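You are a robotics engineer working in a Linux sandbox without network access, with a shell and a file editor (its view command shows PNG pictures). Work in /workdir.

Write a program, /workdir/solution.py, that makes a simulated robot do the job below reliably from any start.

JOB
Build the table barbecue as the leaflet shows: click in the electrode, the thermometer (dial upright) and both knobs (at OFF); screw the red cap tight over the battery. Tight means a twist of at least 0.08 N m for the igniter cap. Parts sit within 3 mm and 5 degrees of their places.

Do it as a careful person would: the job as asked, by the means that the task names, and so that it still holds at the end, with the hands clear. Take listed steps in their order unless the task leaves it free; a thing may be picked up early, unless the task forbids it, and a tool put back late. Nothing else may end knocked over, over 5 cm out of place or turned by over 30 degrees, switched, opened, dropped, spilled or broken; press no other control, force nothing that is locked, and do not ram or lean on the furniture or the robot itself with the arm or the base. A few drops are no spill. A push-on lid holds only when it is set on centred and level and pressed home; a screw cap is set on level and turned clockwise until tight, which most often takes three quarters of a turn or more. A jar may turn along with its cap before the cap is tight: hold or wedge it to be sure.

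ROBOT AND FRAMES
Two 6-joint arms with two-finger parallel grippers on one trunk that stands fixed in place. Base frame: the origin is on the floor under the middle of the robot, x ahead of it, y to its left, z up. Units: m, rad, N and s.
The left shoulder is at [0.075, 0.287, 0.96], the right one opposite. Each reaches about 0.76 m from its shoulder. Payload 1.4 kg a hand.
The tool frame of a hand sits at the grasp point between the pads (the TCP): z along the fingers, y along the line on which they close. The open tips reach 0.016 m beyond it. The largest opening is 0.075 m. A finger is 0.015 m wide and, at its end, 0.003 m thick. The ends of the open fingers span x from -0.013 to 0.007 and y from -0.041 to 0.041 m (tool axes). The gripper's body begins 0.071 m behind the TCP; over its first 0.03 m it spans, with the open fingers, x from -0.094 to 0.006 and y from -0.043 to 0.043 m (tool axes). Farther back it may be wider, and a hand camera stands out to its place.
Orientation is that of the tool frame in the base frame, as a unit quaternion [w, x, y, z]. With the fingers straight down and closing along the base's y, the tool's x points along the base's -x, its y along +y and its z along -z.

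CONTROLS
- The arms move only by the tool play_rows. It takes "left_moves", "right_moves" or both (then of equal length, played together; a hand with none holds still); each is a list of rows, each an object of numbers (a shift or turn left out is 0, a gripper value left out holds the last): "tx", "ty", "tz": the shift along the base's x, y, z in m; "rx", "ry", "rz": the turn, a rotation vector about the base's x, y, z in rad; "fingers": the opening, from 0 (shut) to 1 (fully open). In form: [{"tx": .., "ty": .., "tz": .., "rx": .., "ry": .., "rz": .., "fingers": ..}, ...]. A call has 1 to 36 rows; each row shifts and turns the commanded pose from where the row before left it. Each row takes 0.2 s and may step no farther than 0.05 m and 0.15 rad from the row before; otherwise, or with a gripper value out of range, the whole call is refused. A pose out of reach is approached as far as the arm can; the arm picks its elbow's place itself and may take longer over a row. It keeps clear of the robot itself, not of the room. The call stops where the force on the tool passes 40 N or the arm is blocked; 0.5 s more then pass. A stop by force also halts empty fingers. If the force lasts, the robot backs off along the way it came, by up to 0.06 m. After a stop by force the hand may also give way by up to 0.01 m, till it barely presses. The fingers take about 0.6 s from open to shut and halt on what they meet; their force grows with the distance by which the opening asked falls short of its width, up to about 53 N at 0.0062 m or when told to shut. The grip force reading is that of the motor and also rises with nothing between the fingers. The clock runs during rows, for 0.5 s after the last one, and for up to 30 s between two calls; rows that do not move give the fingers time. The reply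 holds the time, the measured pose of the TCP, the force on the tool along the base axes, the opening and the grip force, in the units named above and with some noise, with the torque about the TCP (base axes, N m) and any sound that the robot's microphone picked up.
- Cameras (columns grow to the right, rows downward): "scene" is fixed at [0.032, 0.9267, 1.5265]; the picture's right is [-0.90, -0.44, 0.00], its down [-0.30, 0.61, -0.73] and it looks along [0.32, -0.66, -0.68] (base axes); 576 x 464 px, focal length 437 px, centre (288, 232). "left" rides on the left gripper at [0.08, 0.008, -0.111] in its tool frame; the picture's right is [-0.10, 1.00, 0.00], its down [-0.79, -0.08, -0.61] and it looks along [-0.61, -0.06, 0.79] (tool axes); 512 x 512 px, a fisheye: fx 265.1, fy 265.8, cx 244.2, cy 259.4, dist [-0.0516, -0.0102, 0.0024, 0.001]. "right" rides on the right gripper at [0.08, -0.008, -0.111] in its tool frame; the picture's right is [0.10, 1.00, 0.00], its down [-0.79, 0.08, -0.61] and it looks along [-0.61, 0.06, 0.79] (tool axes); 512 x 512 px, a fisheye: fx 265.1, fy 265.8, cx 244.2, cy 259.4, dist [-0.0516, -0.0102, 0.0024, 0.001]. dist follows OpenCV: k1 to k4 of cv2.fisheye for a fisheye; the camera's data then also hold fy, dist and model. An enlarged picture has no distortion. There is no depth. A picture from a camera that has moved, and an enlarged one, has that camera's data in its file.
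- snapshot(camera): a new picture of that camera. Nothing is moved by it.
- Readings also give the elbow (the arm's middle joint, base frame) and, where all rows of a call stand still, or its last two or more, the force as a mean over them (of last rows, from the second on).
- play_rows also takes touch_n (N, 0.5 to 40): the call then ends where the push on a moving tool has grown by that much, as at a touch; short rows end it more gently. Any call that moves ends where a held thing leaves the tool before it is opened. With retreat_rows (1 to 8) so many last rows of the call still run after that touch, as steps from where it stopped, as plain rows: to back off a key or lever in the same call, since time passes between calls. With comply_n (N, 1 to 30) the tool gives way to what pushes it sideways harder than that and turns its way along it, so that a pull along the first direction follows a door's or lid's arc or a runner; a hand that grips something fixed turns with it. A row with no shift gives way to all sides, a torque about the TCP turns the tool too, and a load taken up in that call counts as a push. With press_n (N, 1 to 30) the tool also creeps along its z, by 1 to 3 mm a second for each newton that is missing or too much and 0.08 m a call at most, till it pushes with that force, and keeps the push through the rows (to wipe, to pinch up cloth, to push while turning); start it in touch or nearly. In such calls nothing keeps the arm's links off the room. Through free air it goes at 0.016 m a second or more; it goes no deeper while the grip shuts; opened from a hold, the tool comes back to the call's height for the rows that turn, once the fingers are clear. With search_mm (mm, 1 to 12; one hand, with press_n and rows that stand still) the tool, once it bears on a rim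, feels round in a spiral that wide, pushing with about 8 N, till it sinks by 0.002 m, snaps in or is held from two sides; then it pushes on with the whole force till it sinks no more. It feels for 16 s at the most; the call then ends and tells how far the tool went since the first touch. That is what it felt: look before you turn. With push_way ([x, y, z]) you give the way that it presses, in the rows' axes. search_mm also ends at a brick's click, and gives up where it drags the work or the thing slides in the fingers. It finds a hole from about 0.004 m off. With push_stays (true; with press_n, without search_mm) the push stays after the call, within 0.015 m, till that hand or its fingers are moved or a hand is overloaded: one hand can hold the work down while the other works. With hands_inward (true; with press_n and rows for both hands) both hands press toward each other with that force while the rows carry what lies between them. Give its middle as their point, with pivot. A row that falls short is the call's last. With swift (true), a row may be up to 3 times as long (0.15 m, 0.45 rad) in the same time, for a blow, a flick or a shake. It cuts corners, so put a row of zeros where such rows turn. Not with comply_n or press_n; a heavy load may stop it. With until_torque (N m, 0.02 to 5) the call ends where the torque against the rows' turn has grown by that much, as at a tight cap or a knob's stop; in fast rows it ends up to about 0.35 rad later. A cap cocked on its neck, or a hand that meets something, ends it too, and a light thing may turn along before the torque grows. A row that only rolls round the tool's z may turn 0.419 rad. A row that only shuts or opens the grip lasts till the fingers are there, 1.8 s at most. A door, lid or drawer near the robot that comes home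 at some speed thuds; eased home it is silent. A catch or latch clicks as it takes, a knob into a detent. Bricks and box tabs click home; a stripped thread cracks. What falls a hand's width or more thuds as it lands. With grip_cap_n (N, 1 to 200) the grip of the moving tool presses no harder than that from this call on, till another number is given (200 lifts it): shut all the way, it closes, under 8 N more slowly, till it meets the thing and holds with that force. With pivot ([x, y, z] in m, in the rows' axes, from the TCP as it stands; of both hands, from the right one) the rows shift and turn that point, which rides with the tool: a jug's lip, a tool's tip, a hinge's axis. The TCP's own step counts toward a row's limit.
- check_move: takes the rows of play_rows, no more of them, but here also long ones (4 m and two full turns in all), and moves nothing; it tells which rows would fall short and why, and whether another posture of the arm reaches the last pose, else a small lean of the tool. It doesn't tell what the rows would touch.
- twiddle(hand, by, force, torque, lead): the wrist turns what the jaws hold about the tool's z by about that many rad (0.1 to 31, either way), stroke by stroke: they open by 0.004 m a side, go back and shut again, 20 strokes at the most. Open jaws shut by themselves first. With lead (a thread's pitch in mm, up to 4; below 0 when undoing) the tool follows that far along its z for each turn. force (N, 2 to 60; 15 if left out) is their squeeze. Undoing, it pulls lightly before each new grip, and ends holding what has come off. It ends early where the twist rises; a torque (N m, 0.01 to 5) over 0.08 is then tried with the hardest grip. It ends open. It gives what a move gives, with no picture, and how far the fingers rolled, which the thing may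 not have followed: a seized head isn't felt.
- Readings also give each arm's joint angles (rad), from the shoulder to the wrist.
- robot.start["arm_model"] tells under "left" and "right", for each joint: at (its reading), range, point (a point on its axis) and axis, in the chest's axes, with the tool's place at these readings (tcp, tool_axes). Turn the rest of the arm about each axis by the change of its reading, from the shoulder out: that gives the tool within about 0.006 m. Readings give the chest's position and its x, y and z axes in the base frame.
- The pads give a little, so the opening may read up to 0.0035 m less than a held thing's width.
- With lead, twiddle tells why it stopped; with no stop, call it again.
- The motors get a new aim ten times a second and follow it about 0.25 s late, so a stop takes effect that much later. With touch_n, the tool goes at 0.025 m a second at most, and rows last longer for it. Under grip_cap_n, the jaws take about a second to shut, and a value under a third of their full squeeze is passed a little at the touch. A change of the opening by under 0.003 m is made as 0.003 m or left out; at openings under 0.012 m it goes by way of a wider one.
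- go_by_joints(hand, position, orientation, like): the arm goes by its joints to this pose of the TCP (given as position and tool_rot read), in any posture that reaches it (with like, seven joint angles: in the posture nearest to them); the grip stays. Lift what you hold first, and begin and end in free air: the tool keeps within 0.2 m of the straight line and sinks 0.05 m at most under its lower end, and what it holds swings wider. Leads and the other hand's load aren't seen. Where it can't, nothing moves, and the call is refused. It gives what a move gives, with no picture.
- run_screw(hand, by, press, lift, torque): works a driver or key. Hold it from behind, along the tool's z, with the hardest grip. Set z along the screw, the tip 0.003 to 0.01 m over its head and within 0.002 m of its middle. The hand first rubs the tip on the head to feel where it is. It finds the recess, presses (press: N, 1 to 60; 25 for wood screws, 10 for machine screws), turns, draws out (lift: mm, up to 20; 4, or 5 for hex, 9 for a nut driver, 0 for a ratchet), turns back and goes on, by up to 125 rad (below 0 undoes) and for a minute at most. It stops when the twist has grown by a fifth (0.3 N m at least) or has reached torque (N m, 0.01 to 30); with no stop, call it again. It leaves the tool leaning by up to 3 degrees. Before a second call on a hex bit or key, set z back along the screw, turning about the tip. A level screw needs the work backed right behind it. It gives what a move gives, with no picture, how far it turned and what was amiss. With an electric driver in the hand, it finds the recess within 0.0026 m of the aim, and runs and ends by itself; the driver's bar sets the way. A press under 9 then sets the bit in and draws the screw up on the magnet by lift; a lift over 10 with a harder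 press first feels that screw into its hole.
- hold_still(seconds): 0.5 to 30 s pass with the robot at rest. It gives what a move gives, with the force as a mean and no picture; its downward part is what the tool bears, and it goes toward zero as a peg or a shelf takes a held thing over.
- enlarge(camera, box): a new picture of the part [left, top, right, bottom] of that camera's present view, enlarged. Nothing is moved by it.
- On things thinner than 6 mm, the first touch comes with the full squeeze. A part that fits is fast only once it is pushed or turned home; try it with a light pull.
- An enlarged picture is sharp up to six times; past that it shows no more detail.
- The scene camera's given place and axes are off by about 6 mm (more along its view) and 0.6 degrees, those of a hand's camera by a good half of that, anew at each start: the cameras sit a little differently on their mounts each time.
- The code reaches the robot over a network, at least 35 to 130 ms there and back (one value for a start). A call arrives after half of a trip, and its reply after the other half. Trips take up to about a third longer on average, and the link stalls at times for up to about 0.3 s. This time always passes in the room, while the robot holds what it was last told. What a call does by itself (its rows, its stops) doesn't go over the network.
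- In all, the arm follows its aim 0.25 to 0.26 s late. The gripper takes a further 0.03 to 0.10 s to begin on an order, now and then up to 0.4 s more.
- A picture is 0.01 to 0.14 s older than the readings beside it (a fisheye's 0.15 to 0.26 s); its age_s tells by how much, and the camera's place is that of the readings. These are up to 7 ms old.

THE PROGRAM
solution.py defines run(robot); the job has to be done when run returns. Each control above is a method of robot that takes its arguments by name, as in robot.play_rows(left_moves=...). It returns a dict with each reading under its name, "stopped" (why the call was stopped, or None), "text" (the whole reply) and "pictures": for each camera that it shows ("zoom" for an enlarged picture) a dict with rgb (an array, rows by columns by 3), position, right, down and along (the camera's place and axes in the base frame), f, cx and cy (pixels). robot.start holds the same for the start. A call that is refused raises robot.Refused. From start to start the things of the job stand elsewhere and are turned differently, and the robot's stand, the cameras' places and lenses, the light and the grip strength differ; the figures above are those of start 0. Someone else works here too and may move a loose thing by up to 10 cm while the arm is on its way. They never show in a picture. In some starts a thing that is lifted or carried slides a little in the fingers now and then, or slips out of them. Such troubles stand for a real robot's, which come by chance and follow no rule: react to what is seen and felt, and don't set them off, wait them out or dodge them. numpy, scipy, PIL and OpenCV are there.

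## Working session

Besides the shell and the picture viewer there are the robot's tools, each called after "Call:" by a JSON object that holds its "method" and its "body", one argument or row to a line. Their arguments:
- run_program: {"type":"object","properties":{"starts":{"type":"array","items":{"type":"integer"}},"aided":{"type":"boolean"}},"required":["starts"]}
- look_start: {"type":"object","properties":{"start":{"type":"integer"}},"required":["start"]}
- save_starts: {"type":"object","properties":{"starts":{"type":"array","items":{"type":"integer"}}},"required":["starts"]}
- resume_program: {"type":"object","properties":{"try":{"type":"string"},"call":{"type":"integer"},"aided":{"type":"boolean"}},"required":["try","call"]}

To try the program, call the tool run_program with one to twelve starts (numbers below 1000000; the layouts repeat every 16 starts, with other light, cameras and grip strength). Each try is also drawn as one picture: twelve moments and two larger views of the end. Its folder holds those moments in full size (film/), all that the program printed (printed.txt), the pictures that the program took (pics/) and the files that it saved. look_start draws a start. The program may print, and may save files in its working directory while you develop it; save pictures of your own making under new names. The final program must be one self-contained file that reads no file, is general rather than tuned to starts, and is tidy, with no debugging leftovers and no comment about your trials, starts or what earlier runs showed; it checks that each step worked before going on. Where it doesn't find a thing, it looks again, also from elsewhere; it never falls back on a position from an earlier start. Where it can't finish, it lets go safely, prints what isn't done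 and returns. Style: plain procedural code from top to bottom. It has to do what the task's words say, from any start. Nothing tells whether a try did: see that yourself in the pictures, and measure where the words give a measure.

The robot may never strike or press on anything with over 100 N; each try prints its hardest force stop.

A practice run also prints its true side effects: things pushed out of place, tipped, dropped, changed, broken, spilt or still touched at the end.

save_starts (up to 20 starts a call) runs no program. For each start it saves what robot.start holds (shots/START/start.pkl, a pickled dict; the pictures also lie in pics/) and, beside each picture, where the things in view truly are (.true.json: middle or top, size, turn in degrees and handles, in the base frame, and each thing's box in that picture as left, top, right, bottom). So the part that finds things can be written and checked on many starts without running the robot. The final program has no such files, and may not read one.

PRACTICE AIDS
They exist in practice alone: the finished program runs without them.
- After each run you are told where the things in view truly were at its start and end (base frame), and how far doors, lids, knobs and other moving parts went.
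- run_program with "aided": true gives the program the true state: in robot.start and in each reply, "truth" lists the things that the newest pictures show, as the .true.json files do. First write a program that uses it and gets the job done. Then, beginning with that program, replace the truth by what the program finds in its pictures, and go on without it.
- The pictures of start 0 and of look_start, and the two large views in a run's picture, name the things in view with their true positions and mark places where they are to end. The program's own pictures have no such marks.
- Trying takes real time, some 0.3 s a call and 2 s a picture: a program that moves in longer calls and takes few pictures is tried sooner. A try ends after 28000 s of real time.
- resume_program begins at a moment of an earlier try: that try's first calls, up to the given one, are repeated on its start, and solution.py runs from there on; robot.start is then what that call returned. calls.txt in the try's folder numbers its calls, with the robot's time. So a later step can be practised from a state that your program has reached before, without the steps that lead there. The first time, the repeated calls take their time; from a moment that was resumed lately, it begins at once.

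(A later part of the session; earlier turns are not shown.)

```bash
cd /workdir && cat src/k_handle.py
```

```text
# ---------------------------------------------------------------- taking and laying down

SEATED = doubt(1, 1, 1, 1)


def look_at(name, hand):
    """A wide picture for the surroundings and the thing; whether it is where it is believed to be."""
    lens = picture(hand)
    take_bearings(lens)
    return observe(name, lens)


def look_closely(name, hand):
    return observe(name, picture(hand, corners_of(name)))


def opening_for(name, plan):
    """The widest opening, up to the usual one, that the neighbours leave room for."""
    tools, bodies = (where(name) @ plan["tool"])[None], obstacles(name)
    gaps = plan["width"] + np.linspace(kind_of(name)["slack"], 7 * MM, 4)
    return gaps[np.argmin([hand_crowding(tools, gap, bodies)[0] + 0.15 * k for k, gap in enumerate(gaps)])]


def way_up(name, T):
    """The way out for open fingers: plumb, unless the jaws slant."""
    return unit(UP - T[2, 1] * T[:3, 1]) if name in FALLEN or abs(T[2, 1]) > 0.3 and not holder_of(name) else UP


def way_out(hand, T, lift, gap, name):
    """Two poses that lead from T into the open: a little up, then up and aside if there is more room that way."""
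    dots, bodies, up = hand_at(gap)["shell"]["dots"], obstacles(name), way_up(name, T)
    if holder_of(name):
        dots = np.vstack([dots, carry(NODES[name]["T"], kind_of(name)["shell"]["dots"][::2])])
    first = shift(*up * min(lift, 0.02 if holder_of(name) else 0.012)) @ T
    asides = [(0, 0)] + [(r * np.cos(a), r * np.sin(a)) for r in (0.008, 0.018) for a in np.arange(8) * np.pi / 4]
    ends = np.array([shift(x, y, lift) @ shift(*0.03 * up * (1, 1, 0)) @ T for x, y in asides])
    room = np.minimum(clearance(carry(ends, dots), bodies, 0.012), clearance(carry((first + ends) / 2, dots), bodies, 0.012))
    reach = np.minimum(arm_room(hand, joints_for(hand, ends)), 0.1)
    return first, ends[np.argmax(room + 0.2 * reach - 0.25 * norm(np.array(asides)))]


def confirm(name, hand):
    """Looks at a thing and at its neighbours."""
    lens = picture(hand)
    take_bearings(lens)
    if not any([observe(name, lens), look_closely(name, hand)]):
        lose(name)
        raise Trouble("it is not where it was")
    check_places(lens, name, "firebox")


def look_over(name, hand):
    travel(hand, view_of(hand, middle_of(name), distances=(0.24, 0.3)))
    confirm(name, hand)


def check_ends(name, lens, lead):
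    """The electrode's two ends, and the cup's top and bottom, can only be told apart from close by."""
    flip = shift(0, 0, 0.024 if name == "electrode" else 0.0226) @ pose(rot_x(np.pi))
    kept, flipped = (sight(name, lens, where(name) @ T, doubt(2, 1, 0.3, 3), 3, 1)["score"] for T in (np.eye(4), flip))
    if flipped > kept + lead:
        NODES[name]["T"] = NODES[name]["T"] @ flip
        loosen(name, NODES[name]["wander"])
        if name == "cup":
            FALLEN.add(name)
        raise Trouble("it lies the other way round")


def grasp(name, plan):
    """Shuts the fingers on a thing; gives up, and says so, where a closer look shows that the plan does not suit."""
    hand, gap = plan["hand"], opening_for(name, plan)
    pad = carry(inverse(plan["tool"]), plan["point"])[None]

    def approach():
        T = standing(name) @ plan["tool"]
        return (T,) + way_out(hand, T, lift_at(where(name)), gap, name)

    def cost():
        costs = hold_costs(plan["tool"][None], np.array([plan["width"]]), standing(name)[None], obstacles(name))
        return costs[HANDS.index(hand), 0, 0]

    planned = cost()
    travel(hand, approach()[2], gap=gap)
    for first in (True, False):
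        confirm(name, hand)
        if LOST or cost() > planned + 2.5:
            return False
        home_in(hand, approach()[2], pad, 2.5 * MM, tries=3)
        glide(hand, approach()[1], 0.2, wait=2)
        lens = picture(hand, corners_of(name))
        if observe(name, lens) is not False or not first:
            break
        glide(hand, approach()[2], 0.2, wait=2)
    if name == "electrode" or name == "cup" and times_lost(name) and tilt_of(where(name)) < 1:
        check_ends(name, lens, 0.04 if name == "electrode" else 0.22)
    T, low, _ = approach()
    home_in(hand, low, pad, 1.2 * MM, 3 * DEG, 2 * DEG, 3)
    if norm(offset_to(hand, low, pad)[:2]) > 6 * MM:
        raise Trouble("something is in the hand's way")
    lower(hand, T, pad, 0.004, way_up(name, T))
    if offset_to(hand, T, pad)[2] < -6 * MM:
        raise Trouble("the hand does not get down to it")
    set_fingers(hand, 0, kind_of(name)["squeeze"])
    if abs(ARMS[hand]["gap"] - plan["width"]) > 5 * MM:
        loosen(name, NODES[name]["wander"])
        raise Trouble("the fingers missed it")
    note_grip(name, hand, plan)
    return True


def take(name, plan):
    hand = plan["hand"]
    if not grasp(name, plan):
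        return False
    for T in way_out(hand, where(hand), lift_at(where(name)), ARMS[hand]["gap"], name):
        glide(hand, T, 0.25, wait=2)
    check_load(name, picture(hand, corners_of(name)))
    return True


def find_marks(name, hand):
    """Turns what is believed of a round thing about its axis to where its marks are seen, and tells whether they are."""
    node, lens = NODES[name], picture(hand, corners_of(name))
    observe(name, lens)
    turn = turn_to_marks(name, lens, where(name))
    if turn is None:
        return False
    node["T"] = node["T"] @ turn
    if holder_of(name):
        node["point"] = carry(inverse(turn), node["point"])
    loosen(name, np.r_[0, 0, 0, node["T"][:3, 2] * 2 * DEG][:, None])
    observe(name, lens)
    return True


def note_grip(name, hand, plan):
    """The jaws centre and square what they hold; it can still slide and turn between the pads."""
    T = inverse(where(hand)) @ where(name)
    point = carry(T, plan["point"]) * (1, 0, 1)
    R = rot(np.cross(T[:3, :3] @ plan["tool"][:3, 1], (0, 1, 0))) @ T[:3, :3]
    T = pose(R, point - R @ plan["point"])
    arm = lever(T[:3, 3] - point)
    NODES[name]["origin"] = [("table", NODES[name]["T"], 1.0)] * (NODES[name]["parent"] == "table" and name not in FALLEN)
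    FALLEN.discard(name)
    set_node(name, hand, T, arm @ np.diag([MM, 0.5 * MM, MM, 1.5 * DEG, 2 * DEG, 1.5 * DEG]), point=plan["point"], seat=None,
             astray=False, width=plan["width"], wander=arm @ np.diag([2 * MM, 0.3 * MM, 2 * MM, DEG, 4 * DEG, DEG]))
    set_grip_camera(name, hand)


def check_load(name, lens):
    """Looks at the held thing; if it is in plain view but not as it was held, it is sought in all the ways that it can
    swing or roll between the pads."""
    hand, node = holder_of(name), NODES[name]
    if observe(name, lens) is not False:
        return
    if share_in_view(name, lens) < 0.65 * share_in_view(name, lens, [(hand_at(ARMS[hand]["gap"])["mesh"], where(hand))]):
        return
    axes = [np.eye(3)[1]] + [node["T"][:3, k] for k, kind_name in enumerate(("hood", "burner")) if node["kind"] == kind_name]
    pivot, spread = carry(node["T"], node["point"]), 1.5 * both(where(hand)[:3, :3]) @ node["wander"]
    swings = [where(hand) @ pose(rot(a * axis), pivot) @ shift(*-pivot) @ node["T"]
              for axis in axes for a in np.arange(-56, 57, 8) * DEG]
    best = max((sight(name, lens, T, spread, 1) for T in swings), key=lambda result: result["score"] * min(result["count"], 80))
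    if best["score"] < (0.33 if name == "hood" else 0.38):
        node["astray"] = True
        raise Trouble("it has shifted in the fingers")
    set_node(name, hand, inverse(where(hand)) @ best["T"], node["wander"])
    take_fit(name, camera_on(name, lens), best, mesh_error(name, camera_on(name, lens)))


def let_go(name, hand, host, slack):
    if holder_of(name):
        reparent(name, host)
    set_fingers(hand, NODES[name]["width"] + slack)
    loosen(name, SEATED)
    NODES[name]["wander"] = 2 * SEATED
    for T in way_out(hand, where(hand), lift_at(where(name)), ARMS[hand]["gap"], name):
        glide(hand, T, 0.15, wait=2)


def tool_for(name, host, seat, height):
    """The tool's pose that holds the thing this high over a seat in the host's frame."""
    return raised(where(host) @ seat, height) @ inverse(NODES[name]["T"])


def set_down(name, host, seat):
    """Stands the held thing on a flat place; if it is let go askew, or not as it was believed to be held, it has to be
    looked for again."""
    hand, astray, foot = holder_of(name), NODES[name]["astray"], NODES[name]["T"][None, :3, 3]
    askew = min(abs(tilt_of(seat) - tilt_of(rest)) for rest in kind_of(name)["rests"]) > 2 * DEG
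    travel(hand, tool_for(name, host, seat, 0.03))
    lens = picture(hand)
    take_bearings(lens)
    if not astray:
        if not askew:
            check_load(name, lens)
        home_in(hand, tool_for(name, host, seat, 0.03), foot, 3 * MM, tries=2)
        glide(hand, tool_for(name, host, seat, 0.007), 0.2, wait=2)
    lower(hand, tool_for(name, host, seat, -0.002 if askew else -0.008), foot, 0.004 if astray else 0.002)
    if askew or astray:
        FALLEN.add(name)
        let_go(name, hand, host, 0.02)
        return lose(name, True)
    let_go(name, hand, host, 9 * MM)
    T = NODES[name]["T"]
    T = pose(rot(np.cross(T[:3, :3] @ seat[2, :3], UP)) @ T[:3, :3], (T[0, 3], T[1, 3], seat[2, 3]))
    set_node(name, host, T, doubt(3, 0.1, 0.1, 3), wander=WANDERS.get(name, ON_TABLE))
    confirm(name, hand)


def push_aside(name, push):
    hand, tip, back = push["hand"], np.array([(0, 0, 0.014)]), shift(0, 0, -0.04)
    kind_of(name)["pushes"] += 1
    look_over(name, hand)
    if LOST:
        return
    travel(hand, where(name) @ push["tools"][0] @ back, gap=0.0)
    look_at(name, hand)
    start, end = where(name) @ push["tools"]
    home_in(hand, start @ back, tip, 2 * MM, tries=3)
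    glide(hand, start @ shift(0, 0, -0.012), 0.2, wait=2)
    lower(hand, start @ shift(0, 0, 0.005 * push["pressed"]), tip, 0.004, -start[:3, 2])
    glide(hand, end, 0.08, wait=2, **dict(press_n=4, push_way=[0, 0, -1]) if push["pressed"] else {})
    set_node(name, "table", inverse(where("table")) @ shift(*push["move"]) @ where(name), doubt(4, 0.1, 0.1, 5))
    glide(hand, shift(*-4 * MM * unit(push["move"])) @ end @ back, 0.2, wait=2)
    look_over(name, hand)


# ---------------------------------------------------------------- putting in

PROBES = MM * np.array([(0, 0), (0, 0), (0, 1), (0, -1), (1.3, 0), (-1.3, 0), (2.5, 0), (-2.5, 0)])


def look_at_seat(name, seat, closely=True):
    """Looks at the held part and at what it goes into; tells whether that was in its place."""
    hand, host = holder_of(name), host_of(name)
    lens = picture(hand)
    seen = take_bearings(lens) if host == "firebox" else observe(host, lens)
    if closely and not is_long(name):
        lens = picture(hand, corners_of(name))
    check_load(name, lens)
    return seen


def line_up(name, seat, height, tolerance, lean):
    """Looks and corrects in turn until the held part is over its seat."""
    hand, twist = holder_of(name), rule_of(name)["twist"]
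    for turn in range(4):
        look_at_seat(name, seat, closely=turn == 0)
        aim, foot = tool_for(name, host_of(name), seat, height), NODES[name]["T"][None, :3, 3]
        if norm(seat_error(name, seat)[3:5]) > 8 * DEG and reach_costs(aim[None], 0)[HANDS.index(hand), 0] > REGRIP + 1:
            raise Trouble("it has swung too far in the fingers")
        if home_in(hand, aim, foot, tolerance * (1 + turn / 5), lean, twist, 3):
            return


def seat_error(name, seat):
    return step_to(seat, inverse(where(host_of(name))) @ where(name))


def come_to_gate(name, seat, lift):
    """Brings the held part from above, where it is best seen, through the narrow places to just over its seat."""
    hand, host, rule = holder_of(name), host_of(name), rule_of(name)
    line_up(name, seat, lift, 2 * MM, 1.2 * DEG)
    for height in rule["narrows"]:
        glide(hand, tool_for(name, host, seat, height), 0.2, wait=2)
        line_up(name, seat, height, MM, 2.5 * DEG)
        lower(hand, tool_for(name, host, seat, rule["gate"] + MM), NODES[name]["T"][None, :3, 3], 0.004)
    if not len(rule["narrows"]):
        glide(hand, tool_for(name, host, seat, rule["gate"] + MM), 0.2, wait=2)


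def feed_in(name, seat):
    """Lowers the held part into its seat. Where it comes to rest on a rim, it is lifted and tried a little aside;
    where a rim has held up one end, it is brought in anew, away from that end."""
    hand, host, rule = holder_of(name), host_of(name), rule_of(name)
    lift = max(lift_at(where(host) @ seat), rule["gate"] + 0.008)
    above = np.array([tool_for(name, host, seat, lift + extra) for extra in (0.03, 0.02, 0.01, 0)])
    travel(hand, above[np.argmin(reach_costs(above, 0)[HANDS.index(hand)] + np.arange(4))])
    if look_at_seat(name, seat, False) is False and host == "firebox":
        raise Trouble("the firebox is not where it was")
    glide(hand, tool_for(name, host, seat, lift), 0.2, wait=2)
    come_to_gate(name, seat, lift)
    RIG["heard"] = ""
    across, away = (inverse(where(host)) @ where(hand))[:2, 1], np.zeros(2)
    for ahead, aside in PROBES:
        tried = shift(*away + aside * across + ahead * across[::-1] * (1, -1), 0) @ seat
        for leeway in (2.5 * MM, 3 * MM, 1.0):
            line_up(name, tried, rule["gate"], 0.65 * MM, 2.5 * DEG)
            foot = NODES[name]["T"][None, :3, 3]
            if lower(hand, tool_for(name, host, tried, 0 if rule["drop"] or name == "cap" else -4 * MM), foot, leeway=leeway):
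                break
        look_at_seat(name, seat)
        height, lean = seat_error(name, seat)[2], np.cross(seat_error(name, seat)[3:], UP)[:2]
        tipped = norm(lean) > 4 * DEG and is_long(name)
        if height < rule["home"] and not tipped and norm(seat_error(name, seat)[:2]) < 5.5 * MM:
            return
        if tipped:
            away = np.clip(away + 1.2 * MM * unit(lean), -3 * MM, 3 * MM)
            glide(hand, raised(where(hand), max(lift - height, 0)), 0.15, wait=2)
            come_to_gate(name, shift(*away, 0) @ seat, lift)
        elif height < rule["gate"] - 7 * MM:
            glide(hand, raised(where(hand), rule["gate"] + 5 * MM - height), 0.1)
            glide(hand, tool_for(name, host, seat, rule["gate"] + MM), 0.1)
        else:
            shove(hand, foot, max(rule["gate"] - height, 3 * MM) * UP)
    raise Trouble("it does not go in")


def square_up(name, seat):
    """Stands the held part upright on the axis of its seat, as high and as turned as it is."""
    error, host = seat_error(name, seat), host_of(name)
    upright = seat @ spin(yaw_of(inverse(where(host) @ seat) @ where(name)))
    home_in(holder_of(name), tool_for(name, host, upright, error[2] + MM), NODES[name]["T"][None, :3, 3], MM, 1.5 * DEG, 3 * DEG, 4)


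def press_home(name, seat):
    """Presses till the part has been heard to click; it may have done so as it was lowered."""
    hand, force = holder_of(name), rule_of(name)["press"]
    for push in (force, 1.4 * force, 1.5 * force):
        if push > force:
            square_up(name, seat)
        play(hand, [{}] * 15, press_n=push, push_way=[0, 0, -1])
        play(hand, [{}] * 6, press_n=1, push_way=[0, 0, -1])
        if "snap" in RIG["heard"]:
            return
        look_at_seat(name, seat)
    if seat_error(name, seat)[2] > 1.5 * MM:
        raise Trouble("it does not click")
```

```bash
cd /workdir && cat src/l_turn.py src/m_job.py
```

```text
# ---------------------------------------------------------------- turning what stands in its seat

THREAD = 2 * MM
TIGHT = 0.13


def orbit(name, tool, angles):
    """The poses of a tool when it has gone round the upright axis of a thing by these angles."""
    point = where(name)[:3, 3]
    return np.array([shift(*point) @ spin(a) @ shift(*-point) @ tool for a in angles])


def free_turn(name, hand, tool, wanted):
    """How much of a turn round the thing the arm has room for, starting from this pose."""
    angles = np.linspace(0, wanted, 2 + int(abs(wanted) / 0.05))
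    tools = orbit(name, tool, angles)
    q = joints_for(hand, tools)
    dots = hand_at(ARMS[hand]["gap"] + 0.004)["shell"]["dots"]
    reach = np.minimum(arm_room(hand, q) / 0.07, arm_room(hand, joints_for(hand, raised(tools, 0.035))) / 0.03)
    room = np.minimum(reach, clearance(carry(tools, dots), obstacles(name)) / 0.002)
    fine = (room >= min(room[0], 1)) & (clearance(forearm_points(hand, np.nan_to_num(q)), room_bodies()) > 0.01)
    return angles[max(np.argmin(np.r_[fine, False]) - 1, 0)]


def go_round(name, hand, angle, sink=0.0, pace=0.7):
    shares = np.linspace(0, 1, 2 + int(abs(angle) / 0.03))
    tools = orbit(name, where(hand), angle * shares)
    tools[:, 2, 3] -= sink * shares
    if drive(hand, joints_for(hand, tools), pace, 2):
        raise Trouble("the hand was stopped while it turned")


def reach_back(name, hand, grip, angle):
    """Opens, goes back round the thing and lines up on it again; grip is the tool's pose in the thing's frame."""
    set_fingers(hand, NODES[name]["width"] + 0.012)
    go_round(name, hand, free_turn(name, hand, where(hand), angle))
    for _ in range(2):
        observe(host_of(name), picture(hand))
        aim = where(name) @ grip
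        aim = orbit(name, aim, [yaw_of(where(hand) @ inverse(aim))])[0]
        if home_in(hand, aim, inverse(grip)[None, :3, 3], MM, 2 * DEG, 9 * DEG, 3):
            break


def screw_tight(name, seat):
    """Turns the cap clockwise, stroke by stroke, till it resists with more than the twist that the leaflet asks for."""
    hand, arm = holder_of(name), ARMS[holder_of(name)]
    grip = pose(pointing(0), (0, 0, 0.024))
    set_node(name, "firebox", raised(seat, 0.003), doubt(0.3, 1, 0.5, 0), wander=doubt(0.3, 1, 0.5, 0))
    readings = []
    for stroke in range(36):
        room = -free_turn(name, hand, where(hand), -2.1 if stroke else -1.05)
        steps = int(np.ceil(room / 0.45))
        for step in range(steps):
            go_round(name, hand, -room / steps, THREAD * room / steps / (2 * np.pi))
            readings.append(arm["torque"][2])
            if len(readings) > 6 and np.median(readings[-3:]) > np.percentile(readings, 30) + TIGHT:
                return
        reach_back(name, hand, grip, 2.1)
        set_fingers(hand, 0, 30)
        if abs(arm["gap"] - NODES[name]["width"]) > 4 * MM:
            raise Trouble("the fingers missed it")
    raise Trouble("it does not get tight")


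def turn_wanted(name, seat):
    """How far the thermometer has to be turned; the cap always goes on clockwise."""
    return -2.0 if name == "cap" else -yaw_of(inverse(where(host_of(name)) @ seat) @ where(name))


def plan_turn(name, seat):
    """The grip on a round part in its seat from which it can be turned farthest the way it has to go."""
    facts, wanted = kind_of(name), turn_wanted(name, seat)
    standing = spin(yaw_of(inverse(where(host_of(name)) @ seat) @ where(name)))
    costs = seat_stop(name, seat @ standing, facts["tools"], facts["widths"], obstacles(name))["costs"]
    steps = np.arange(2 + int(abs(wanted) / (2 * np.pi) * ROUND))
    worst = np.maximum.accumulate([np.roll(costs, -k if wanted > 0 else k, 2) for k in steps])
    short = steps[-1] - steps
    total = (worst + (facts["costs"] + facts["shunned"])[..., None]).T + 0.5 * short + REGRIP * (short > 0) + 30 * (steps == 0)
    start, way, side, _ = np.unravel_index(total.argmin(), total.shape)
    return dict(hand=HANDS[side], tool=spin(2 * np.pi * start / ROUND) @ facts["tools"][way], point=facts["points"][way],
                width=facts["widths"][way], way=way, cost=total.min())


def set_upright(name, seat):
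    """Turns the thermometer in its grommet as far as this grip allows, and tells whether its dial came upright."""
    hand = holder_of(name)
    for turn in range(7):
        if not find_marks(name, hand):
            raise Trouble("its dial is not to be seen")
        wanted = turn_wanted(name, seat)
        room = free_turn(name, hand, where(hand), wanted)
        if abs(wanted) >= 1.5 * DEG and abs(room) >= min(0.5 * abs(wanted), 0.1):
            go_round(name, hand, room)
        elif tilt_of(where(name)) > 3 * DEG and turn < 4:
            square_up(name, seat)
        else:
            break
    return abs(turn_wanted(name, seat)) < 2.5 * DEG


# ---------------------------------------------------------------- the job

ATTEMPTS = 7
LAID = ("cup", "burner", "tent", "grate", "hood")
STARTED = ("cap", "thermometer")
IN_SEAT = doubt(0.7, 0.4, 0.5, 0.6)


def seat_miss(name, seat):
    """How far a part is from its seat, as a share of the 3 mm and 5 degrees that are allowed."""
    facts, T = kind_of(name), inverse(where(host_of(name))) @ where(name)
    middle = (facts["shell"]["low"] + facts["shell"]["high"]) / 2 * UP
    turned_by = min(norm(step_to(S, T)[3:]) for S in alike(facts, seat))
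    return max(norm(carry(T, middle) - carry(seat, middle)) / (3 * MM),
               (tilt_of(T) if facts["turns"] == ROUND else turned_by) / (5 * DEG))


def check_layer(kind_name, hand, newest=None):
    """Looks at the seated parts of a kind; one that does not sit right has to be done again. Tells whether all showed."""
    lens, shown = picture(hand), True
    take_bearings(lens)
    for name in things(kind_name):
        if NODES[name]["seat"] is None:
            continue
        if name != newest and share_in_view(name, lens) < 0.4:
            shown = False
            continue
        seen = observe(name, lens, tries=10)
        if (name == newest or not seen) and look_closely(name, hand):
            seen = True
        if not seen and observe(name, lens, 2, 12, 0.33 if kind_name == "grate" else 0.42) is False:
            lose(name, True)
        elif seat_miss(name, NODES[name]["seat"]) > 1:
            NODES[name]["seat"] = None
    return shown


def check_seated(name, hand):
    """Looks at a part that was let go at its seat, and at its fellows."""
    kind_name = NODES[name]["kind"]
    if not check_layer(kind_name, hand, name) and all(kind != kind_name for kind, _ in open_seats()):
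        travel(hand, view_of(hand, middle_of("firebox")))
        check_layer(kind_name, hand)
    if name not in things() or NODES[name]["seat"] is None:
        raise Trouble("it does not sit right")


def make_fast(name, seat, release):
    """Turns and presses home the held part, which stands in its seat, and lets go; tells whether it is done.

    The cap and the thermometer are left standing where one grip is not enough or something goes wrong."""
    hand, host = holder_of(name), host_of(name)
    try:
        done = name != "thermometer" or set_upright(name, seat)
        if done and rule_of(name)["press"]:
            press_home(name, seat)
        if name == "cap":
            screw_tight(name, release)
    except Trouble:
        if name in STARTED and name in things():
            let_go(name, hand, host, 7 * MM)
        raise
    let_go(name, hand, host, 7 * MM)
    if done:
        rest = min(alike(kind_of(name), seat), key=lambda T: norm(step_to(T, seat if name in STARTED else release)[3:]))
        set_node(name, host, rest, IN_SEAT, wander=3 * SEATED, seat=seat)
        RIG["daring"] = 0.0
    if rule_of(name)["press"] or name == "cap":
        look_at(name, hand)
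    else:
        check_seated(name, hand)
    return done


def started(name, seat):
    """Whether a part that is not to be pulled out again stands in its seat already."""
    if name not in STARTED or NODES[name]["parent"] != host_of(name):
        return False
    error = seat_error(name, seat)
    return norm(error[:2]) < 4 * MM and error[2] < 17 * MM and tilt_of(where(name)) < 12 * DEG


def pick_up(name, seat):
    """Takes a loose part, or pushes it aside or rights it first; returns the plan if it holds the part now."""
    plan = plan_move(name, seat)
    direct = plan["cramped"] if plan["cost"] < NEVER else NEVER
    fetch = plan_fetch(name) if name in FALLEN or direct >= NEVER else dict(cost=NEVER)
    best = min(direct, fetch["cost"] + 4)
    if best > 3.5 + 8 * (name in FALLEN) and NODES[name]["parent"] == "table" and middle_of(name)[2] < table_height() + 0.03:
        push = plan_push(name)
        if push["cost"] < min(best - 2 * kind_of(name)["pushes"], NEVER) - 1.5:
            return push_aside(name, push)
    if best >= NEVER:
        RIG["daring"] = min(RIG["daring"] + 0.35, 1)
        if name in FALLEN:
            lose(name)
        else:
            scan_from(HANDS[int(middle_of(name)[1] < -0.03)], middle_of(name), CHANCE.uniform(-0.6, 0.6))
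        raise Trouble("there is no way to hold it")
    if best < direct:
        if take(name, fetch):
            set_down(name, *plan_rest(name))
        return None
    if not plan["seated"] and plan["host"] == "table":
        scan_from(plan["hand"], (where("table") @ plan["pose"])[:3, 3], 0.0)
        if LOST:
            return None
    RIG["grip"] = plan
    if not take(name, plan):
        return None
    if plan["seated"] and NODES[name]["kind"] in MARKS:
        find_marks(name, plan["hand"])
        return plan_move(name, seat)
    return plan


def fit_part(name, seat):
    """Brings one part to its seat, by way of a push or a new grip where that is needed, unless it has to be sought."""
    for _ in range(9):
        if LOST or name not in things():
            return
        if started(name, seat):
            RIG["grip"] = plan = plan_turn(name, seat)
            if plan["cost"] >= NEVER:
                raise Trouble("there is no way to turn it")
            if grasp(name, plan) and make_fast(name, seat, seat):
                return
            continue
        plan = plan_move(name, seat) if holder_of(name) else pick_up(name, seat)
        if not plan:
            continue
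        if plan["cost"] >= NEVER:
            set_down(name, *plan_rest(name))
        elif plan["seated"]:
            feed_in(name, plan["pose"])
            if make_fast(name, seat, plan["pose"]):
                return
        else:
            set_down(name, plan["host"], plan["pose"])
    raise Trouble("no grip brings it to its seat")


def choose_part(kind_name, seat):
    """The part for a seat: one that is under way already, or else the handiest."""
    def loose():
        return [name for name in things(kind_name) if NODES[name]["seat"] is None]

    if LOST or not loose() or not things("firebox"):
        search(["firebox"] + names_of(kind_name) * (not loose()))
    if not loose() or not things("firebox"):
        raise Trouble("it is not to be found")
    names = [name for name in loose() if NODES[name]["parent"] != "table" or name in FALLEN] or loose()
    return names[0] if len(names) == 1 else min(names, key=lambda name: plan_move(name, seat)["cost"])


def back_off(hand):
    """Opens a hand that holds nothing, and lifts it clear of what is near."""
    if not load_of(hand):
        set_fingers(hand, ARMS[hand]["gap"] + 0.008)
    for _ in range(5):
        above = raised(where(hand), 0.02)
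        dots = arm_dots(hand, [true_joints(hand)])
        if dots[0, :, 2].min() > table_height() + 0.14 or not arm_room(hand, joints_for(hand, above)) > 0.02:
            return
        if clearance(dots + 0.02 * UP, room_bodies())[0] < 0.01 or glide(hand, above, 0.2, wait=0):
            return


def recover(kind_name, attempt):
    """After a mishap the grip that was tried is shunned, and the robot backs off and takes its bearings anew."""
    plan = RIG.pop("grip", None)
    if plan:
        facts = KINDS[kind_name]
        near = np.array([norm(step_to(T, facts["tools"][plan["way"]]) * (9, 9, 9, 1, 1, 1)) < 0.15 for T in facts["tools"]])
        facts["shunned"][HANDS.index(plan["hand"]), near] += 1.0
    hand = max(HANDS, key=lambda hand: norm(where(hand)[:3, 3] - PARKED[hand][:3, 3]))
    back_off(hand)
    if not LOST and things("firebox") and load_of(hand) != "hood":
        scan_from(hand, middle_of("firebox"), 0.3 * attempt * (-1) ** attempt)
        laid = [NODES[name]["kind"] for kind in LAID for name in things(kind) if NODES[name]["seat"] is not None]
        if laid and laid[-1] != "hood":
            check_layer(laid[-1], hand)
    if load_of(hand) and (attempt % 2 or NODES[load_of(hand)]["astray"]):
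        set_down(load_of(hand), *plan_rest(load_of(hand)))


def open_seats():
    """The seats that are still empty, in the leaflet's order; of those for one kind, the far ones come first."""
    ahead = where("firebox")[0, :3] if "firebox" in NODES else np.zeros(3)
    return [(kind_name, seat) for kind_name, rule in SEATS.items()
            for seat in sorted(rule["seats"], key=lambda seat: -round(ahead[0]) * seat[0, 3])
            if not any(np.array_equal(NODES[name]["seat"], seat) for name in things(kind_name))]


def assemble():
    """Fills seat after seat; a mishap is followed by a new attempt, till one kind of part has had too many."""
    mishaps = dict.fromkeys(SEATS, 0)
    for _ in range(80):
        if not open_seats():
            return
        kind_name, seat = open_seats()[0]
        try:
            fit_part(choose_part(kind_name, seat), seat)
            RIG.pop("grip", None)
        except Exception as trouble:
            print(f"{kind_name}: {trouble}")
            try:
                recover(kind_name, mishaps[kind_name])
            except Exception as further:
                print(f"{kind_name}: {further}")
            mishaps[kind_name] += 1
            if mishaps[kind_name] >= ATTEMPTS + len(SEATS[kind_name]["seats"]):
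                return


def clear_hands():
    for hand in sorted(HANDS, key=lambda hand: -norm(where(hand)[:3, 3] - PARKED[hand][:3, 3])):
        for step in (back_off, lambda hand: load_of(hand) and set_down(load_of(hand), *plan_rest(load_of(hand))),
                     lambda hand: travel(hand, PARKED[hand], False)):
            try:
                step(hand)
            except Exception as trouble:
                print(f"{hand} hand: {trouble}")


def run(robot):
    RIG["robot"] = robot
    describe_kinds()
    begin_belief(robot.start)
    for hand in HANDS:
        find_own_fingers(hand, dict(ARMS[hand]["lens"], hand=hand))
    try:
        find_stand()
        survey((0, 0.5, -0.5), set(missing()) - {"rack"})
        RIG["surveyed"] = True
        assemble()
    except Exception as trouble:
        print(trouble)
    clear_hands()
    undone = [kind_name for kind_name, _ in open_seats()]
    print("Not done: " + ", ".join(undone) if undone else "The barbecue is built.")
```

```bash
cd /workdir && cat src/j_plan.py
```

```text
# ---------------------------------------------------------------- choosing hands and grips

NEVER = 1e3
REGRIP = 2.0
CHANCE = np.random.default_rng(0)


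def seating(places, gate, home, twist, press=0, drop=0, rolls=(), narrows=()):
    """Where a part goes in its host's frame (mm); the height over that at which it is lined up and the height under
    which it has found its way in; how exactly it has to be turned; the force that clicks it home; how far it falls when
    it is let go, and by how much it may be rolled then; the heights of narrow places on its way down."""
    return dict(seats=[shift(*np.array(place) * MM) for place in places], gate=gate * MM, home=home * MM,
                twist=twist * DEG, press=press, drop=drop * MM, rolls=np.array(rolls) * DEG, narrows=np.array(narrows) * MM)


SEATS = {
    "electrode": seating([(-52, 0, 39.3)], 13.5, 5.5, 3, press=20),
    "cup": seating([(0, 1.1, 29.5)], 12, 4, 0.7),
    "burner": seating([(80, 0, 41), (-80, 0, 41)], 14, 4, 0.5, rolls=(-10, -7, 7, 10), narrows=[36]),
    "tent": seating([(0, 0, 72), (80, 0, 72), (-80, 0, 72)], 29, 4, 0.5, rolls=(-10, -7, 7, 10)),
    "grate": seating([(-63, 0, 97.5), (63, 0, 97.5)], 24, 4, 0.4),
    "knob": seating([(-80, -122, 95.5), (80, -122, 95.5)], 18.5, 7, 0.8, press=20),
    "battery": seating([(0, -122, 60)], 38.5, 22, 3, drop=5),
    "cap": seating([(0, -122, 95)], 21, 8, 3),
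    "hood": seating([(0, 0, 108)], 15, 4, 0.5),
    "thermometer": seating([(0, -38, 45)], 28, 20, 1, press=20),
}


def rule_of(name):
    return SEATS[NODES[name]["kind"]]


def host_of(name):
    return "hood" if name == "thermometer" else "firebox"


def alike(facts, T):
    """The poses in which a thing has the same shape as in T; a round thing on its side keeps its y axis level."""
    if facts["turns"] == ROUND and abs(T[2, 2]) < 0.9:
        level = np.arctan2(T[2, 1], T[2, 0])
        return np.array([T @ spin(level), T @ spin(level + np.pi)])
    return np.array([T @ spin(2 * np.pi * k / facts["turns"]) for k in range(facts["turns"])])


def standing(name):
    """A thing's pose, raised if it is believed to reach into the table."""
    return raised(where(name), max(table_height() - carry(where(name), kind_of(name)["shell"]["dots"])[:, 2].min(), 0))


def lift_at(T):
    """How far a thing at this pose is raised straight up before it travels."""
    x, y, z = carry(inverse(where("firebox")), T[:3, 3])
    if abs(x) > 0.13 or abs(y) > 0.085:
        return 0.03
    return max(0.13 + 0.03 * (tilt_of(T) > 0.2) - z, 0.035 * (z > 0.12), 0.02)


def reach_costs(tools, lift):
    """For each hand, what it costs to hold its tool at each of these poses and lifted from it."""
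    costs = []
    for hand in HANDS:
        low, high = joints_for(hand, tools), joints_for(hand, raised(tools, lift))
        room = np.minimum(arm_room(hand, low), arm_room(hand, high))
        cost = np.where(room > 0.05 - 0.03 * RIG["daring"], (np.maximum(0.25 - room, 0) / 0.14) ** 2, NEVER)
        fine = cost < NEVER
        if fine.any():
            dots = forearm_points(hand, high[fine])
            cost[fine] += crowding(clearance(dots, room_bodies(), 0.05) - 0.012, 0.03)
            cost[fine] += 3 * (clearance(dots[:, :3] + 0.1 * UP, room_bodies()) < 0.005)
            cost[fine] += crowding(off_leaflet(hand, low[fine]) + 4 * MM, 0.02)
        costs.append(cost)
    return np.array(costs)


def crowding(room, plenty):
    return np.where(room > (0.6 - 2 * RIG["daring"]) * MM, 3 * (np.maximum(plenty - room, 0) / plenty) ** 2, NEVER)


def hand_crowding(tools, gap, bodies, spare=MM):
    """What it costs to have the hand at these poses, or a little over them, among these bodies; all but the fingertips
    keep this much room to spare."""
    dots = hand_at(gap)["shell"]["dots"]
    steps = np.array([tools, raised(tools, 0.012)])
    tips = dots[:, 2] > -0.03
    return (crowding(clearance(carry(steps, dots[tips]), bodies, 4 * MM).min(0), 4 * MM)
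            + crowding(clearance(carry(steps, dots[~tips]), bodies, 9 * MM + spare).min(0) - spare, 9 * MM))


def hold_costs(ways, widths, poses, bodies=None):
    """What it costs each hand to hold a thing in each way at each pose; without bodies, only the table is minded."""
    tools, floor = poses[None] @ ways[:, None], min(table_height(), poses[0, 2, 3])
    costs = np.zeros((2,) + tools.shape[:2])
    spare = MM + 2.5 * MM * (1 - RIG["daring"]) * (poses[0, 2, 3] < table_height() + 0.025)
    for width in np.unique(widths):
        same = widths == width
        hull = hand_at(width + 7 * MM)["hull"]
        heights = tools[same][..., 2, :3] @ hull.T + tools[same][..., 2, 3:] - floor
        costs[:, same] = np.where(heights.min(-1) > (0.5 - 3 * RIG["daring"]) * MM,
                                  crowding(heights[..., hull[:, 2] < -0.03].min(-1) - MM, 9 * MM), NEVER)
        worth = same[:, None] & (costs[0] < NEVER)
        costs[:, worth] += reach_costs(tools[worth], lift_at(poses[0]))
        worth &= costs.min(0) < NEVER
        if bodies is not None and worth.any():
            costs[:, worth] += hand_crowding(tools[worth], width + 7 * MM, bodies, spare)
    return costs


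def resting(name):
    """The attitudes in which a thing is set down on the table, at every heading, each with its price."""
    facts = kind_of(name)
    return [(spin(yaw) @ rest, 0.0) for rest in facts["rests"] if rest[2, 2] > -0.9
            for yaw in np.arange(0, 360 / facts["turns"] if rest[2, 2] > 0.9 else 360, 15) * DEG]


def releases(name, way, width):
    """The attitudes in which a thing that is held in this way can be let go just over the table, the best first; the
    price counts how far it has to tip and to fall before it rests."""
    facts = kind_of(name)
    leans = np.radians(list(itertools.product(range(-90, 91, 10), range(-60, 61, 10))))
    tools = np.array([pose(rot_x(roll) @ pointing(0, pitch)) for pitch, roll in leans])
    poses = tools @ inverse(way)
    dots = carry(poses, facts["shell"]["dots"])
    lowest = dots[..., 2].min(1)
    floor = np.minimum(lowest, carry(tools, hand_at(width + 0.02)["hull"])[..., 2].min(1) - 4 * MM)
    tip = np.min([abs(tilt_of(poses) - tilt_of(rest)) for rest in facts["rests"] if rest[2, 2] > -0.9], 0)
    prices = 4 * tip ** 2 + 150 * (lowest - floor) + 0.5 * norm(leans) ** 2
    return [(shift(*-dots[k].mean(0)[:2], -floor[k]) @ poses[k], prices[k]) for k in prices.argsort()]


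def spare_spots(name, attitudes, most=6, apart=0.045):
    """Free poses where a thing can be set down in these attitudes, as (host, pose in it, price). The ends of a long
    thing may overhang the table's edge; places where something has gone astray are shunned."""
    grid = np.array([(x, y, 0) for x in np.arange(0.24, 0.56, 0.025) for y in np.arange(-0.22, 0.6, 0.025)])
    grid = grid[within_table(grid) > 0.01]
    prices = (norm(grid - ((0.4, 0.5, 0) if name == "hood" else (0.36, 0, 0))) / 0.25) ** 2
    for thing, point in LOSSES:
        prices += 2 * (norm((grid - point)[:, :2]) < (0.05 if thing in things() else 0.14))
    bodies, spots, dots = obstacles(name), [], kind_of(name)["shell"]["dots"][::3]
    footprint = dots * np.where(np.ptp(dots, axis=0) > 0.08, 0.7, 1)
    for attitude, extra in attitudes:
        poses = np.array([shift(*point) @ attitude for point in grid])
        plenty, weight = (0.07, 5) if extra else (0.04, 2)
        edge = within_table(carry(where("table") @ poses, dots if extra else footprint)).min(1)
        room = np.minimum(clearance(carry(where("table") @ poses, dots), bodies, plenty), edge if extra else 2 * edge - 0.01)
        price = prices + extra + weight * (1 - room / plenty) ** 2 + NEVER * (room < 0.01)
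        for _ in range(most):
            best = price.argmin()
            if price[best] < NEVER:
                spots.append(("table", poses[best], price[best]))
            price = np.where(norm(grid - grid[best]) < apart, NEVER, price)
    if name == "electrode":
        spots += [("firebox", shift(x * MM, -0.13, 0.095), 0.0) for x in (-108, -45, 45, 108)]
    return spots


def seat_stop(name, seat, ways, widths, bodies):
    """The poses in which a part can be let go at its seat, and what it costs to hold it there in each way."""
    facts, rule, host = kind_of(name), rule_of(name), host_of(name)
    poses = alike(facts, raised(seat, rule["drop"]))
    costs = hold_costs(ways, widths, where(host) @ poses, bodies)
    for roll in rule["rolls"] if costs.min() > 2 * REGRIP else ():
        rolled = alike(facts, raised(seat @ pose(rot_y(roll)), facts["shell"]["high"][0] * abs(roll)))
        poses = np.vstack([poses, rolled])
        costs = np.dstack([costs, hold_costs(ways, widths, where(host) @ rolled, bodies) + (roll / 0.1) ** 2])
    if name == "cap":
        costs[:, tilt_of(ways) < np.pi - 4 * DEG] = NEVER
    if name == "thermometer":
        slant = np.arccos(unit(carry(ways, ARMS["left"]["mount"][:3, 3]) - 0.036 * UP)[:, 2])
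        costs += np.minimum((np.maximum(slant - 66 * DEG, 0) / (4 * DEG)) ** 2, 20)[:, None]
    return dict(host=host, poses=poses, costs=costs, price=0.0, exact=True)


def present_way(name):
    """The way in which a thing is held, drawn back a little: it may drop that far when it is let go."""
    return inverse(NODES[name]["T"])[None] @ shift(0, 0, -3 * MM)


def plan_move(name, seat):
    """Chooses the hand, the way to hold the thing and where to take it: to its seat, or to a spot for a new grip."""
    facts, held, bodies = kind_of(name), holder_of(name), obstacles(name)
    ways, points, widths, own = facts["tools"], facts["points"], facts["widths"], facts["costs"] + facts["shunned"]
    if held:
        node = NODES[name]
        ways, points = np.vstack([ways, present_way(name)]), np.vstack([points, node["point"]])
        widths, own = np.r_[widths, node["width"]], np.c_[own, [NEVER, NEVER]]
        starts, first = standing(name)[None], np.full((2, len(ways), 1), NEVER)
        first[HANDS.index(held), -1] = 0
    else:
        starts = alike(facts, standing(name))
        first = hold_costs(ways, widths, starts, bodies) + own[..., None]
    stops = [seat_stop(name, seat, ways, widths, bodies)]

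    def best_way():
        """The cheapest chain of grips: its cost, its first hand and way, and its stops."""
        at = np.array([stop["costs"].min(2).ravel() for stop in stops])
        onward = np.r_[0, np.full(len(stops) - 1, NEVER)]
        for _ in range(2 * (len(stops) > 1)):
            leaving = at + own.ravel() + (at + onward[:, None]).min(0)
            onward[1:] = leaving.min(1)[1:] + [stop["price"] + REGRIP for stop in stops[1:]]
        total = at + onward[:, None] + first.min(2).ravel()
        stop, grip = np.unravel_index(total.argmin(), total.shape)
        chain = [stop]
        while chain[-1] and len(chain) < 3:
            chain.append((at + onward[:, None])[:, leaving[chain[-1]].argmin()].argmin())
        return total.min(), divmod(grip, len(ways)), [stops[k] for k in chain]

    cost, (side, way), chain = best_way()
    if cost > REGRIP + 1 and first.min() < NEVER and stops[0]["costs"].min() < NEVER:
        for host, T, price in spare_spots(name, resting(name)):
            poses = alike(facts, T)
            stops.append(dict(host=host, poses=poses, costs=hold_costs(ways, widths, where(host) @ poses), price=price,
                              exact=False))
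        for _ in range(80):
            cost, (side, way), chain = best_way()
            if cost >= NEVER or all(stop["exact"] for stop in chain):
                break
            for stop in chain:
                if not stop["exact"]:
                    stop.update(exact=True, costs=hold_costs(ways, widths, where(stop["host"]) @ stop["poses"], bodies))
    turns, seated = inverse(standing(name)) @ starts, chain[0] is stops[0]
    ends = chain[0]["poses"][None] @ inverse(turns)[:, None]
    pairs = first[side, way][:, None] + chain[0]["costs"][side, way]
    if seated and name == "thermometer":
        pairs += 2 * np.arccos(np.clip(ends[..., 0, 0], -1, 1)) ** 0.5
    start, end = np.unravel_index(pairs.argmin(), pairs.shape)
    return dict(hand=HANDS[side], tool=turns[start] @ ways[way], point=carry(turns[start], points[way]), width=widths[way],
                way=way, cost=cost, cramped=first.min(), host=chain[0]["host"], pose=ends[start, end], seated=seated)


def plan_rest(name):
    """The host and the pose in it of the handiest free spot for a held thing; the one that it came from may do.

    Where the grip does not allow it to be set down squarely, it is to be let go askew."""
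    node, side = NODES[name], HANDS.index(holder_of(name))
    way, width = present_way(name), np.array([node["width"]])
    turns = [spin(a) for a in np.linspace(0, 2 * np.pi, kind_of(name)["turns"], False)]
    for squarely in (True, False):
        if squarely:
            spots = [(host, T @ turn, price) for host, T, price in spare_spots(name, resting(name), 40, 0.02) for turn in turns]
            spots += node["origin"]
        else:
            spots = spare_spots(name, [(spin(yaw) @ T, price + 1) for T, price in releases(name, way[0], node["width"])[:20]
                                       for yaw in np.arange(0, 360, 30) * DEG], 8)
        poses = np.array([where(host) @ T for host, T, _ in spots] + [np.eye(4)])
        prices = np.array([price for _, _, price in spots] + [NEVER])
        some = np.argsort(hold_costs(way, width, poses)[side, 0] + prices)[:400]
        costs = hold_costs(way, width, poses[some], obstacles(name))[side, 0] + prices[some]
        if costs.min() < NEVER:
            return spots[some[costs.argmin()]][:2]
    raise Trouble("there is no place to set it down")


def plan_fetch(name):
    """A pinch on a thing that lies askew, from which it can be let go as nearly upright as may be."""
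    R, ways = where(name)[:3, :3], []
    across = [UP] if abs(R[2, 2]) < 0.97 else [rot_z(a)[0] for a in np.arange(0, 180, 30) * DEG]
    for points, axis, width, overlap in PINCHES.get(NODES[name]["kind"], ()):
        for jaws in unit(np.cross(R[:, 2], across)) if axis is None else [R[:, axis]]:
            if abs(jaws[2]) > 0.8:
                continue
            up = unit(UP - jaws[2] * jaws)
            frame = pose(R.T @ np.c_[np.cross(jaws, up), jaws, up])
            ways += [(shift(*np.array(point) * MM) @ frame @ tool, np.array(point) * MM, gap, cost) for point, extra in points
                     for tool, _, gap, cost in grips([((0, 0, 0), extra)], ALONG, range(-40, 61, 10), overlap, width)]
    if not ways:
        return dict(cost=NEVER)
    tools, points, widths, own = map(np.array, zip(*ways))
    costs = hold_costs(tools, widths, standing(name)[None], obstacles(name))[..., 0] + own + 0.7 * CHANCE.random(len(own))
    for way in np.flatnonzero(costs.min(0) < NEVER):
        costs[:, way] += releases(name, tools[way], widths[way])[0][1]
    side, way = np.unravel_index(costs.argmin(), costs.shape)
    return dict(hand=HANDS[side], tool=tools[way], point=points[way], width=widths[way], cost=costs.min())


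def slides(name, bodies):
    """Shifts over the table for a thing, each after the cost of taking it from there, the best first."""
    facts, T, found = kind_of(name), where(name), []
    dots = carry(T, facts["shell"]["dots"])
    tight = min(clearance(dots, bodies) - MM, 4 * MM)
    for heading in yaw_of(T) + np.radians(range(0, 360, 45 if is_round(NODES[name]["kind"]) else 90)):
        for far in (0.015, 0.025, 0.04, 0.06, 0.085, 0.11):
            move = far * rot_z(heading)[:, 0]
            if clearance(dots + move, bodies) < tight or within_table(dots + move).min() < 0:
                break
            costs = hold_costs(facts["tools"], facts["widths"], alike(facts, shift(*move) @ T), bodies) + facts["costs"][:, None]
            found.append((20 * far + min(costs.min(), 30 - 200 * clearance(dots + move, bodies, 0.05)), move))
    return sorted(found, key=lambda slide: slide[0])


def finger_spots(name, way):
    """Where the shut fingertips can be set to slide a thing this way: behind it, or pressed on it."""
    middle = middle_of(name) * (1, 1, 0) + table_height() * UP
    reach = ((carry(where(name), kind_of(name)["shell"]["dots"]) - middle) @ way).max()
    spots = [(middle - (reach + back) * way + 4 * MM * UP, False) for back in (7 * MM, 12 * MM, 18 * MM)]
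    if NODES[name]["kind"] == "tent" and reach < 0.04:
        spots.append((middle - 4 * MM * way + 20 * MM * UP, True))
    return spots + [(middle + (reach - 0.017) * way + 3 * MM * UP, True)] * (name == "cup")


def plan_push(name):
    """How the shut fingers can slide a thing to where it is easier to take; they come and go along their own length."""
    bodies, best, hand, pushes = obstacles(name), dict(cost=NEVER), hand_at(0.0), kind_of(name)["pushes"]
    turns = np.array([pose(rot_z(yaw) @ rot_x(roll) @ pointing(0, pitch)) for yaw, roll, pitch in np.radians(list(
        itertools.product(range(0, 360, 30), (0, -22, 22, -45, 45), (-25, 0, 25, 45))))])
    lowest = hand["hull"][(turns[:, 2, :3] @ hand["hull"].T).argmin(1)]
    turns = np.array([T @ shift(*-tip) for T, tip in zip(turns, lowest) if tip[2] > 0])
    for after, move in slides(name, bodies)[:12]:
        for spot, pressed in finger_spots(name, unit(move)) if after < best["cost"] else ():
            starts = shift(*spot) @ turns
            slack = clearance(carry(starts, hand["shell"]["dots"]), [(kind_of(name)["shell"], where(name))], 0.02)
            ends = np.array([shift(*move + max(gap, 0) * unit(move)) @ T for T, gap in zip(starts, slack)])
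            stations = np.array([starts @ shift(0, 0, -0.04), starts, (starts + ends) / 2, ends, ends @ shift(0, 0, -0.04)])
            costs = reach_costs(stations[[0, 1, 3, 4]], 0).max(1) + 2 * (np.pi - tilt_of(starts)) ** 2
            costs += (20 * RIG["daring"] + 6 * pushes) * CHANCE.random(costs.shape)
            worth = (costs.min(0) < NEVER) & (pressed | (slack > 3 * MM))
            if worth.any():
                costs[:, worth] += crowding(clearance(carry(stations[:, worth], hand["shell"]["dots"]), bodies).min(0) - MM, 9 * MM)
                side, k = np.unravel_index(np.where(worth, costs, NEVER).argmin(), costs.shape)
                if costs[side, k] < NEVER and after + 0.2 * costs[side, k] + pressed < best["cost"]:
                    best = dict(cost=after + 0.2 * costs[side, k] + pressed, hand=HANDS[side], pressed=pressed, move=move,
                                tools=inverse(where(name)) @ stations[[1, 3], k])
    return best
```

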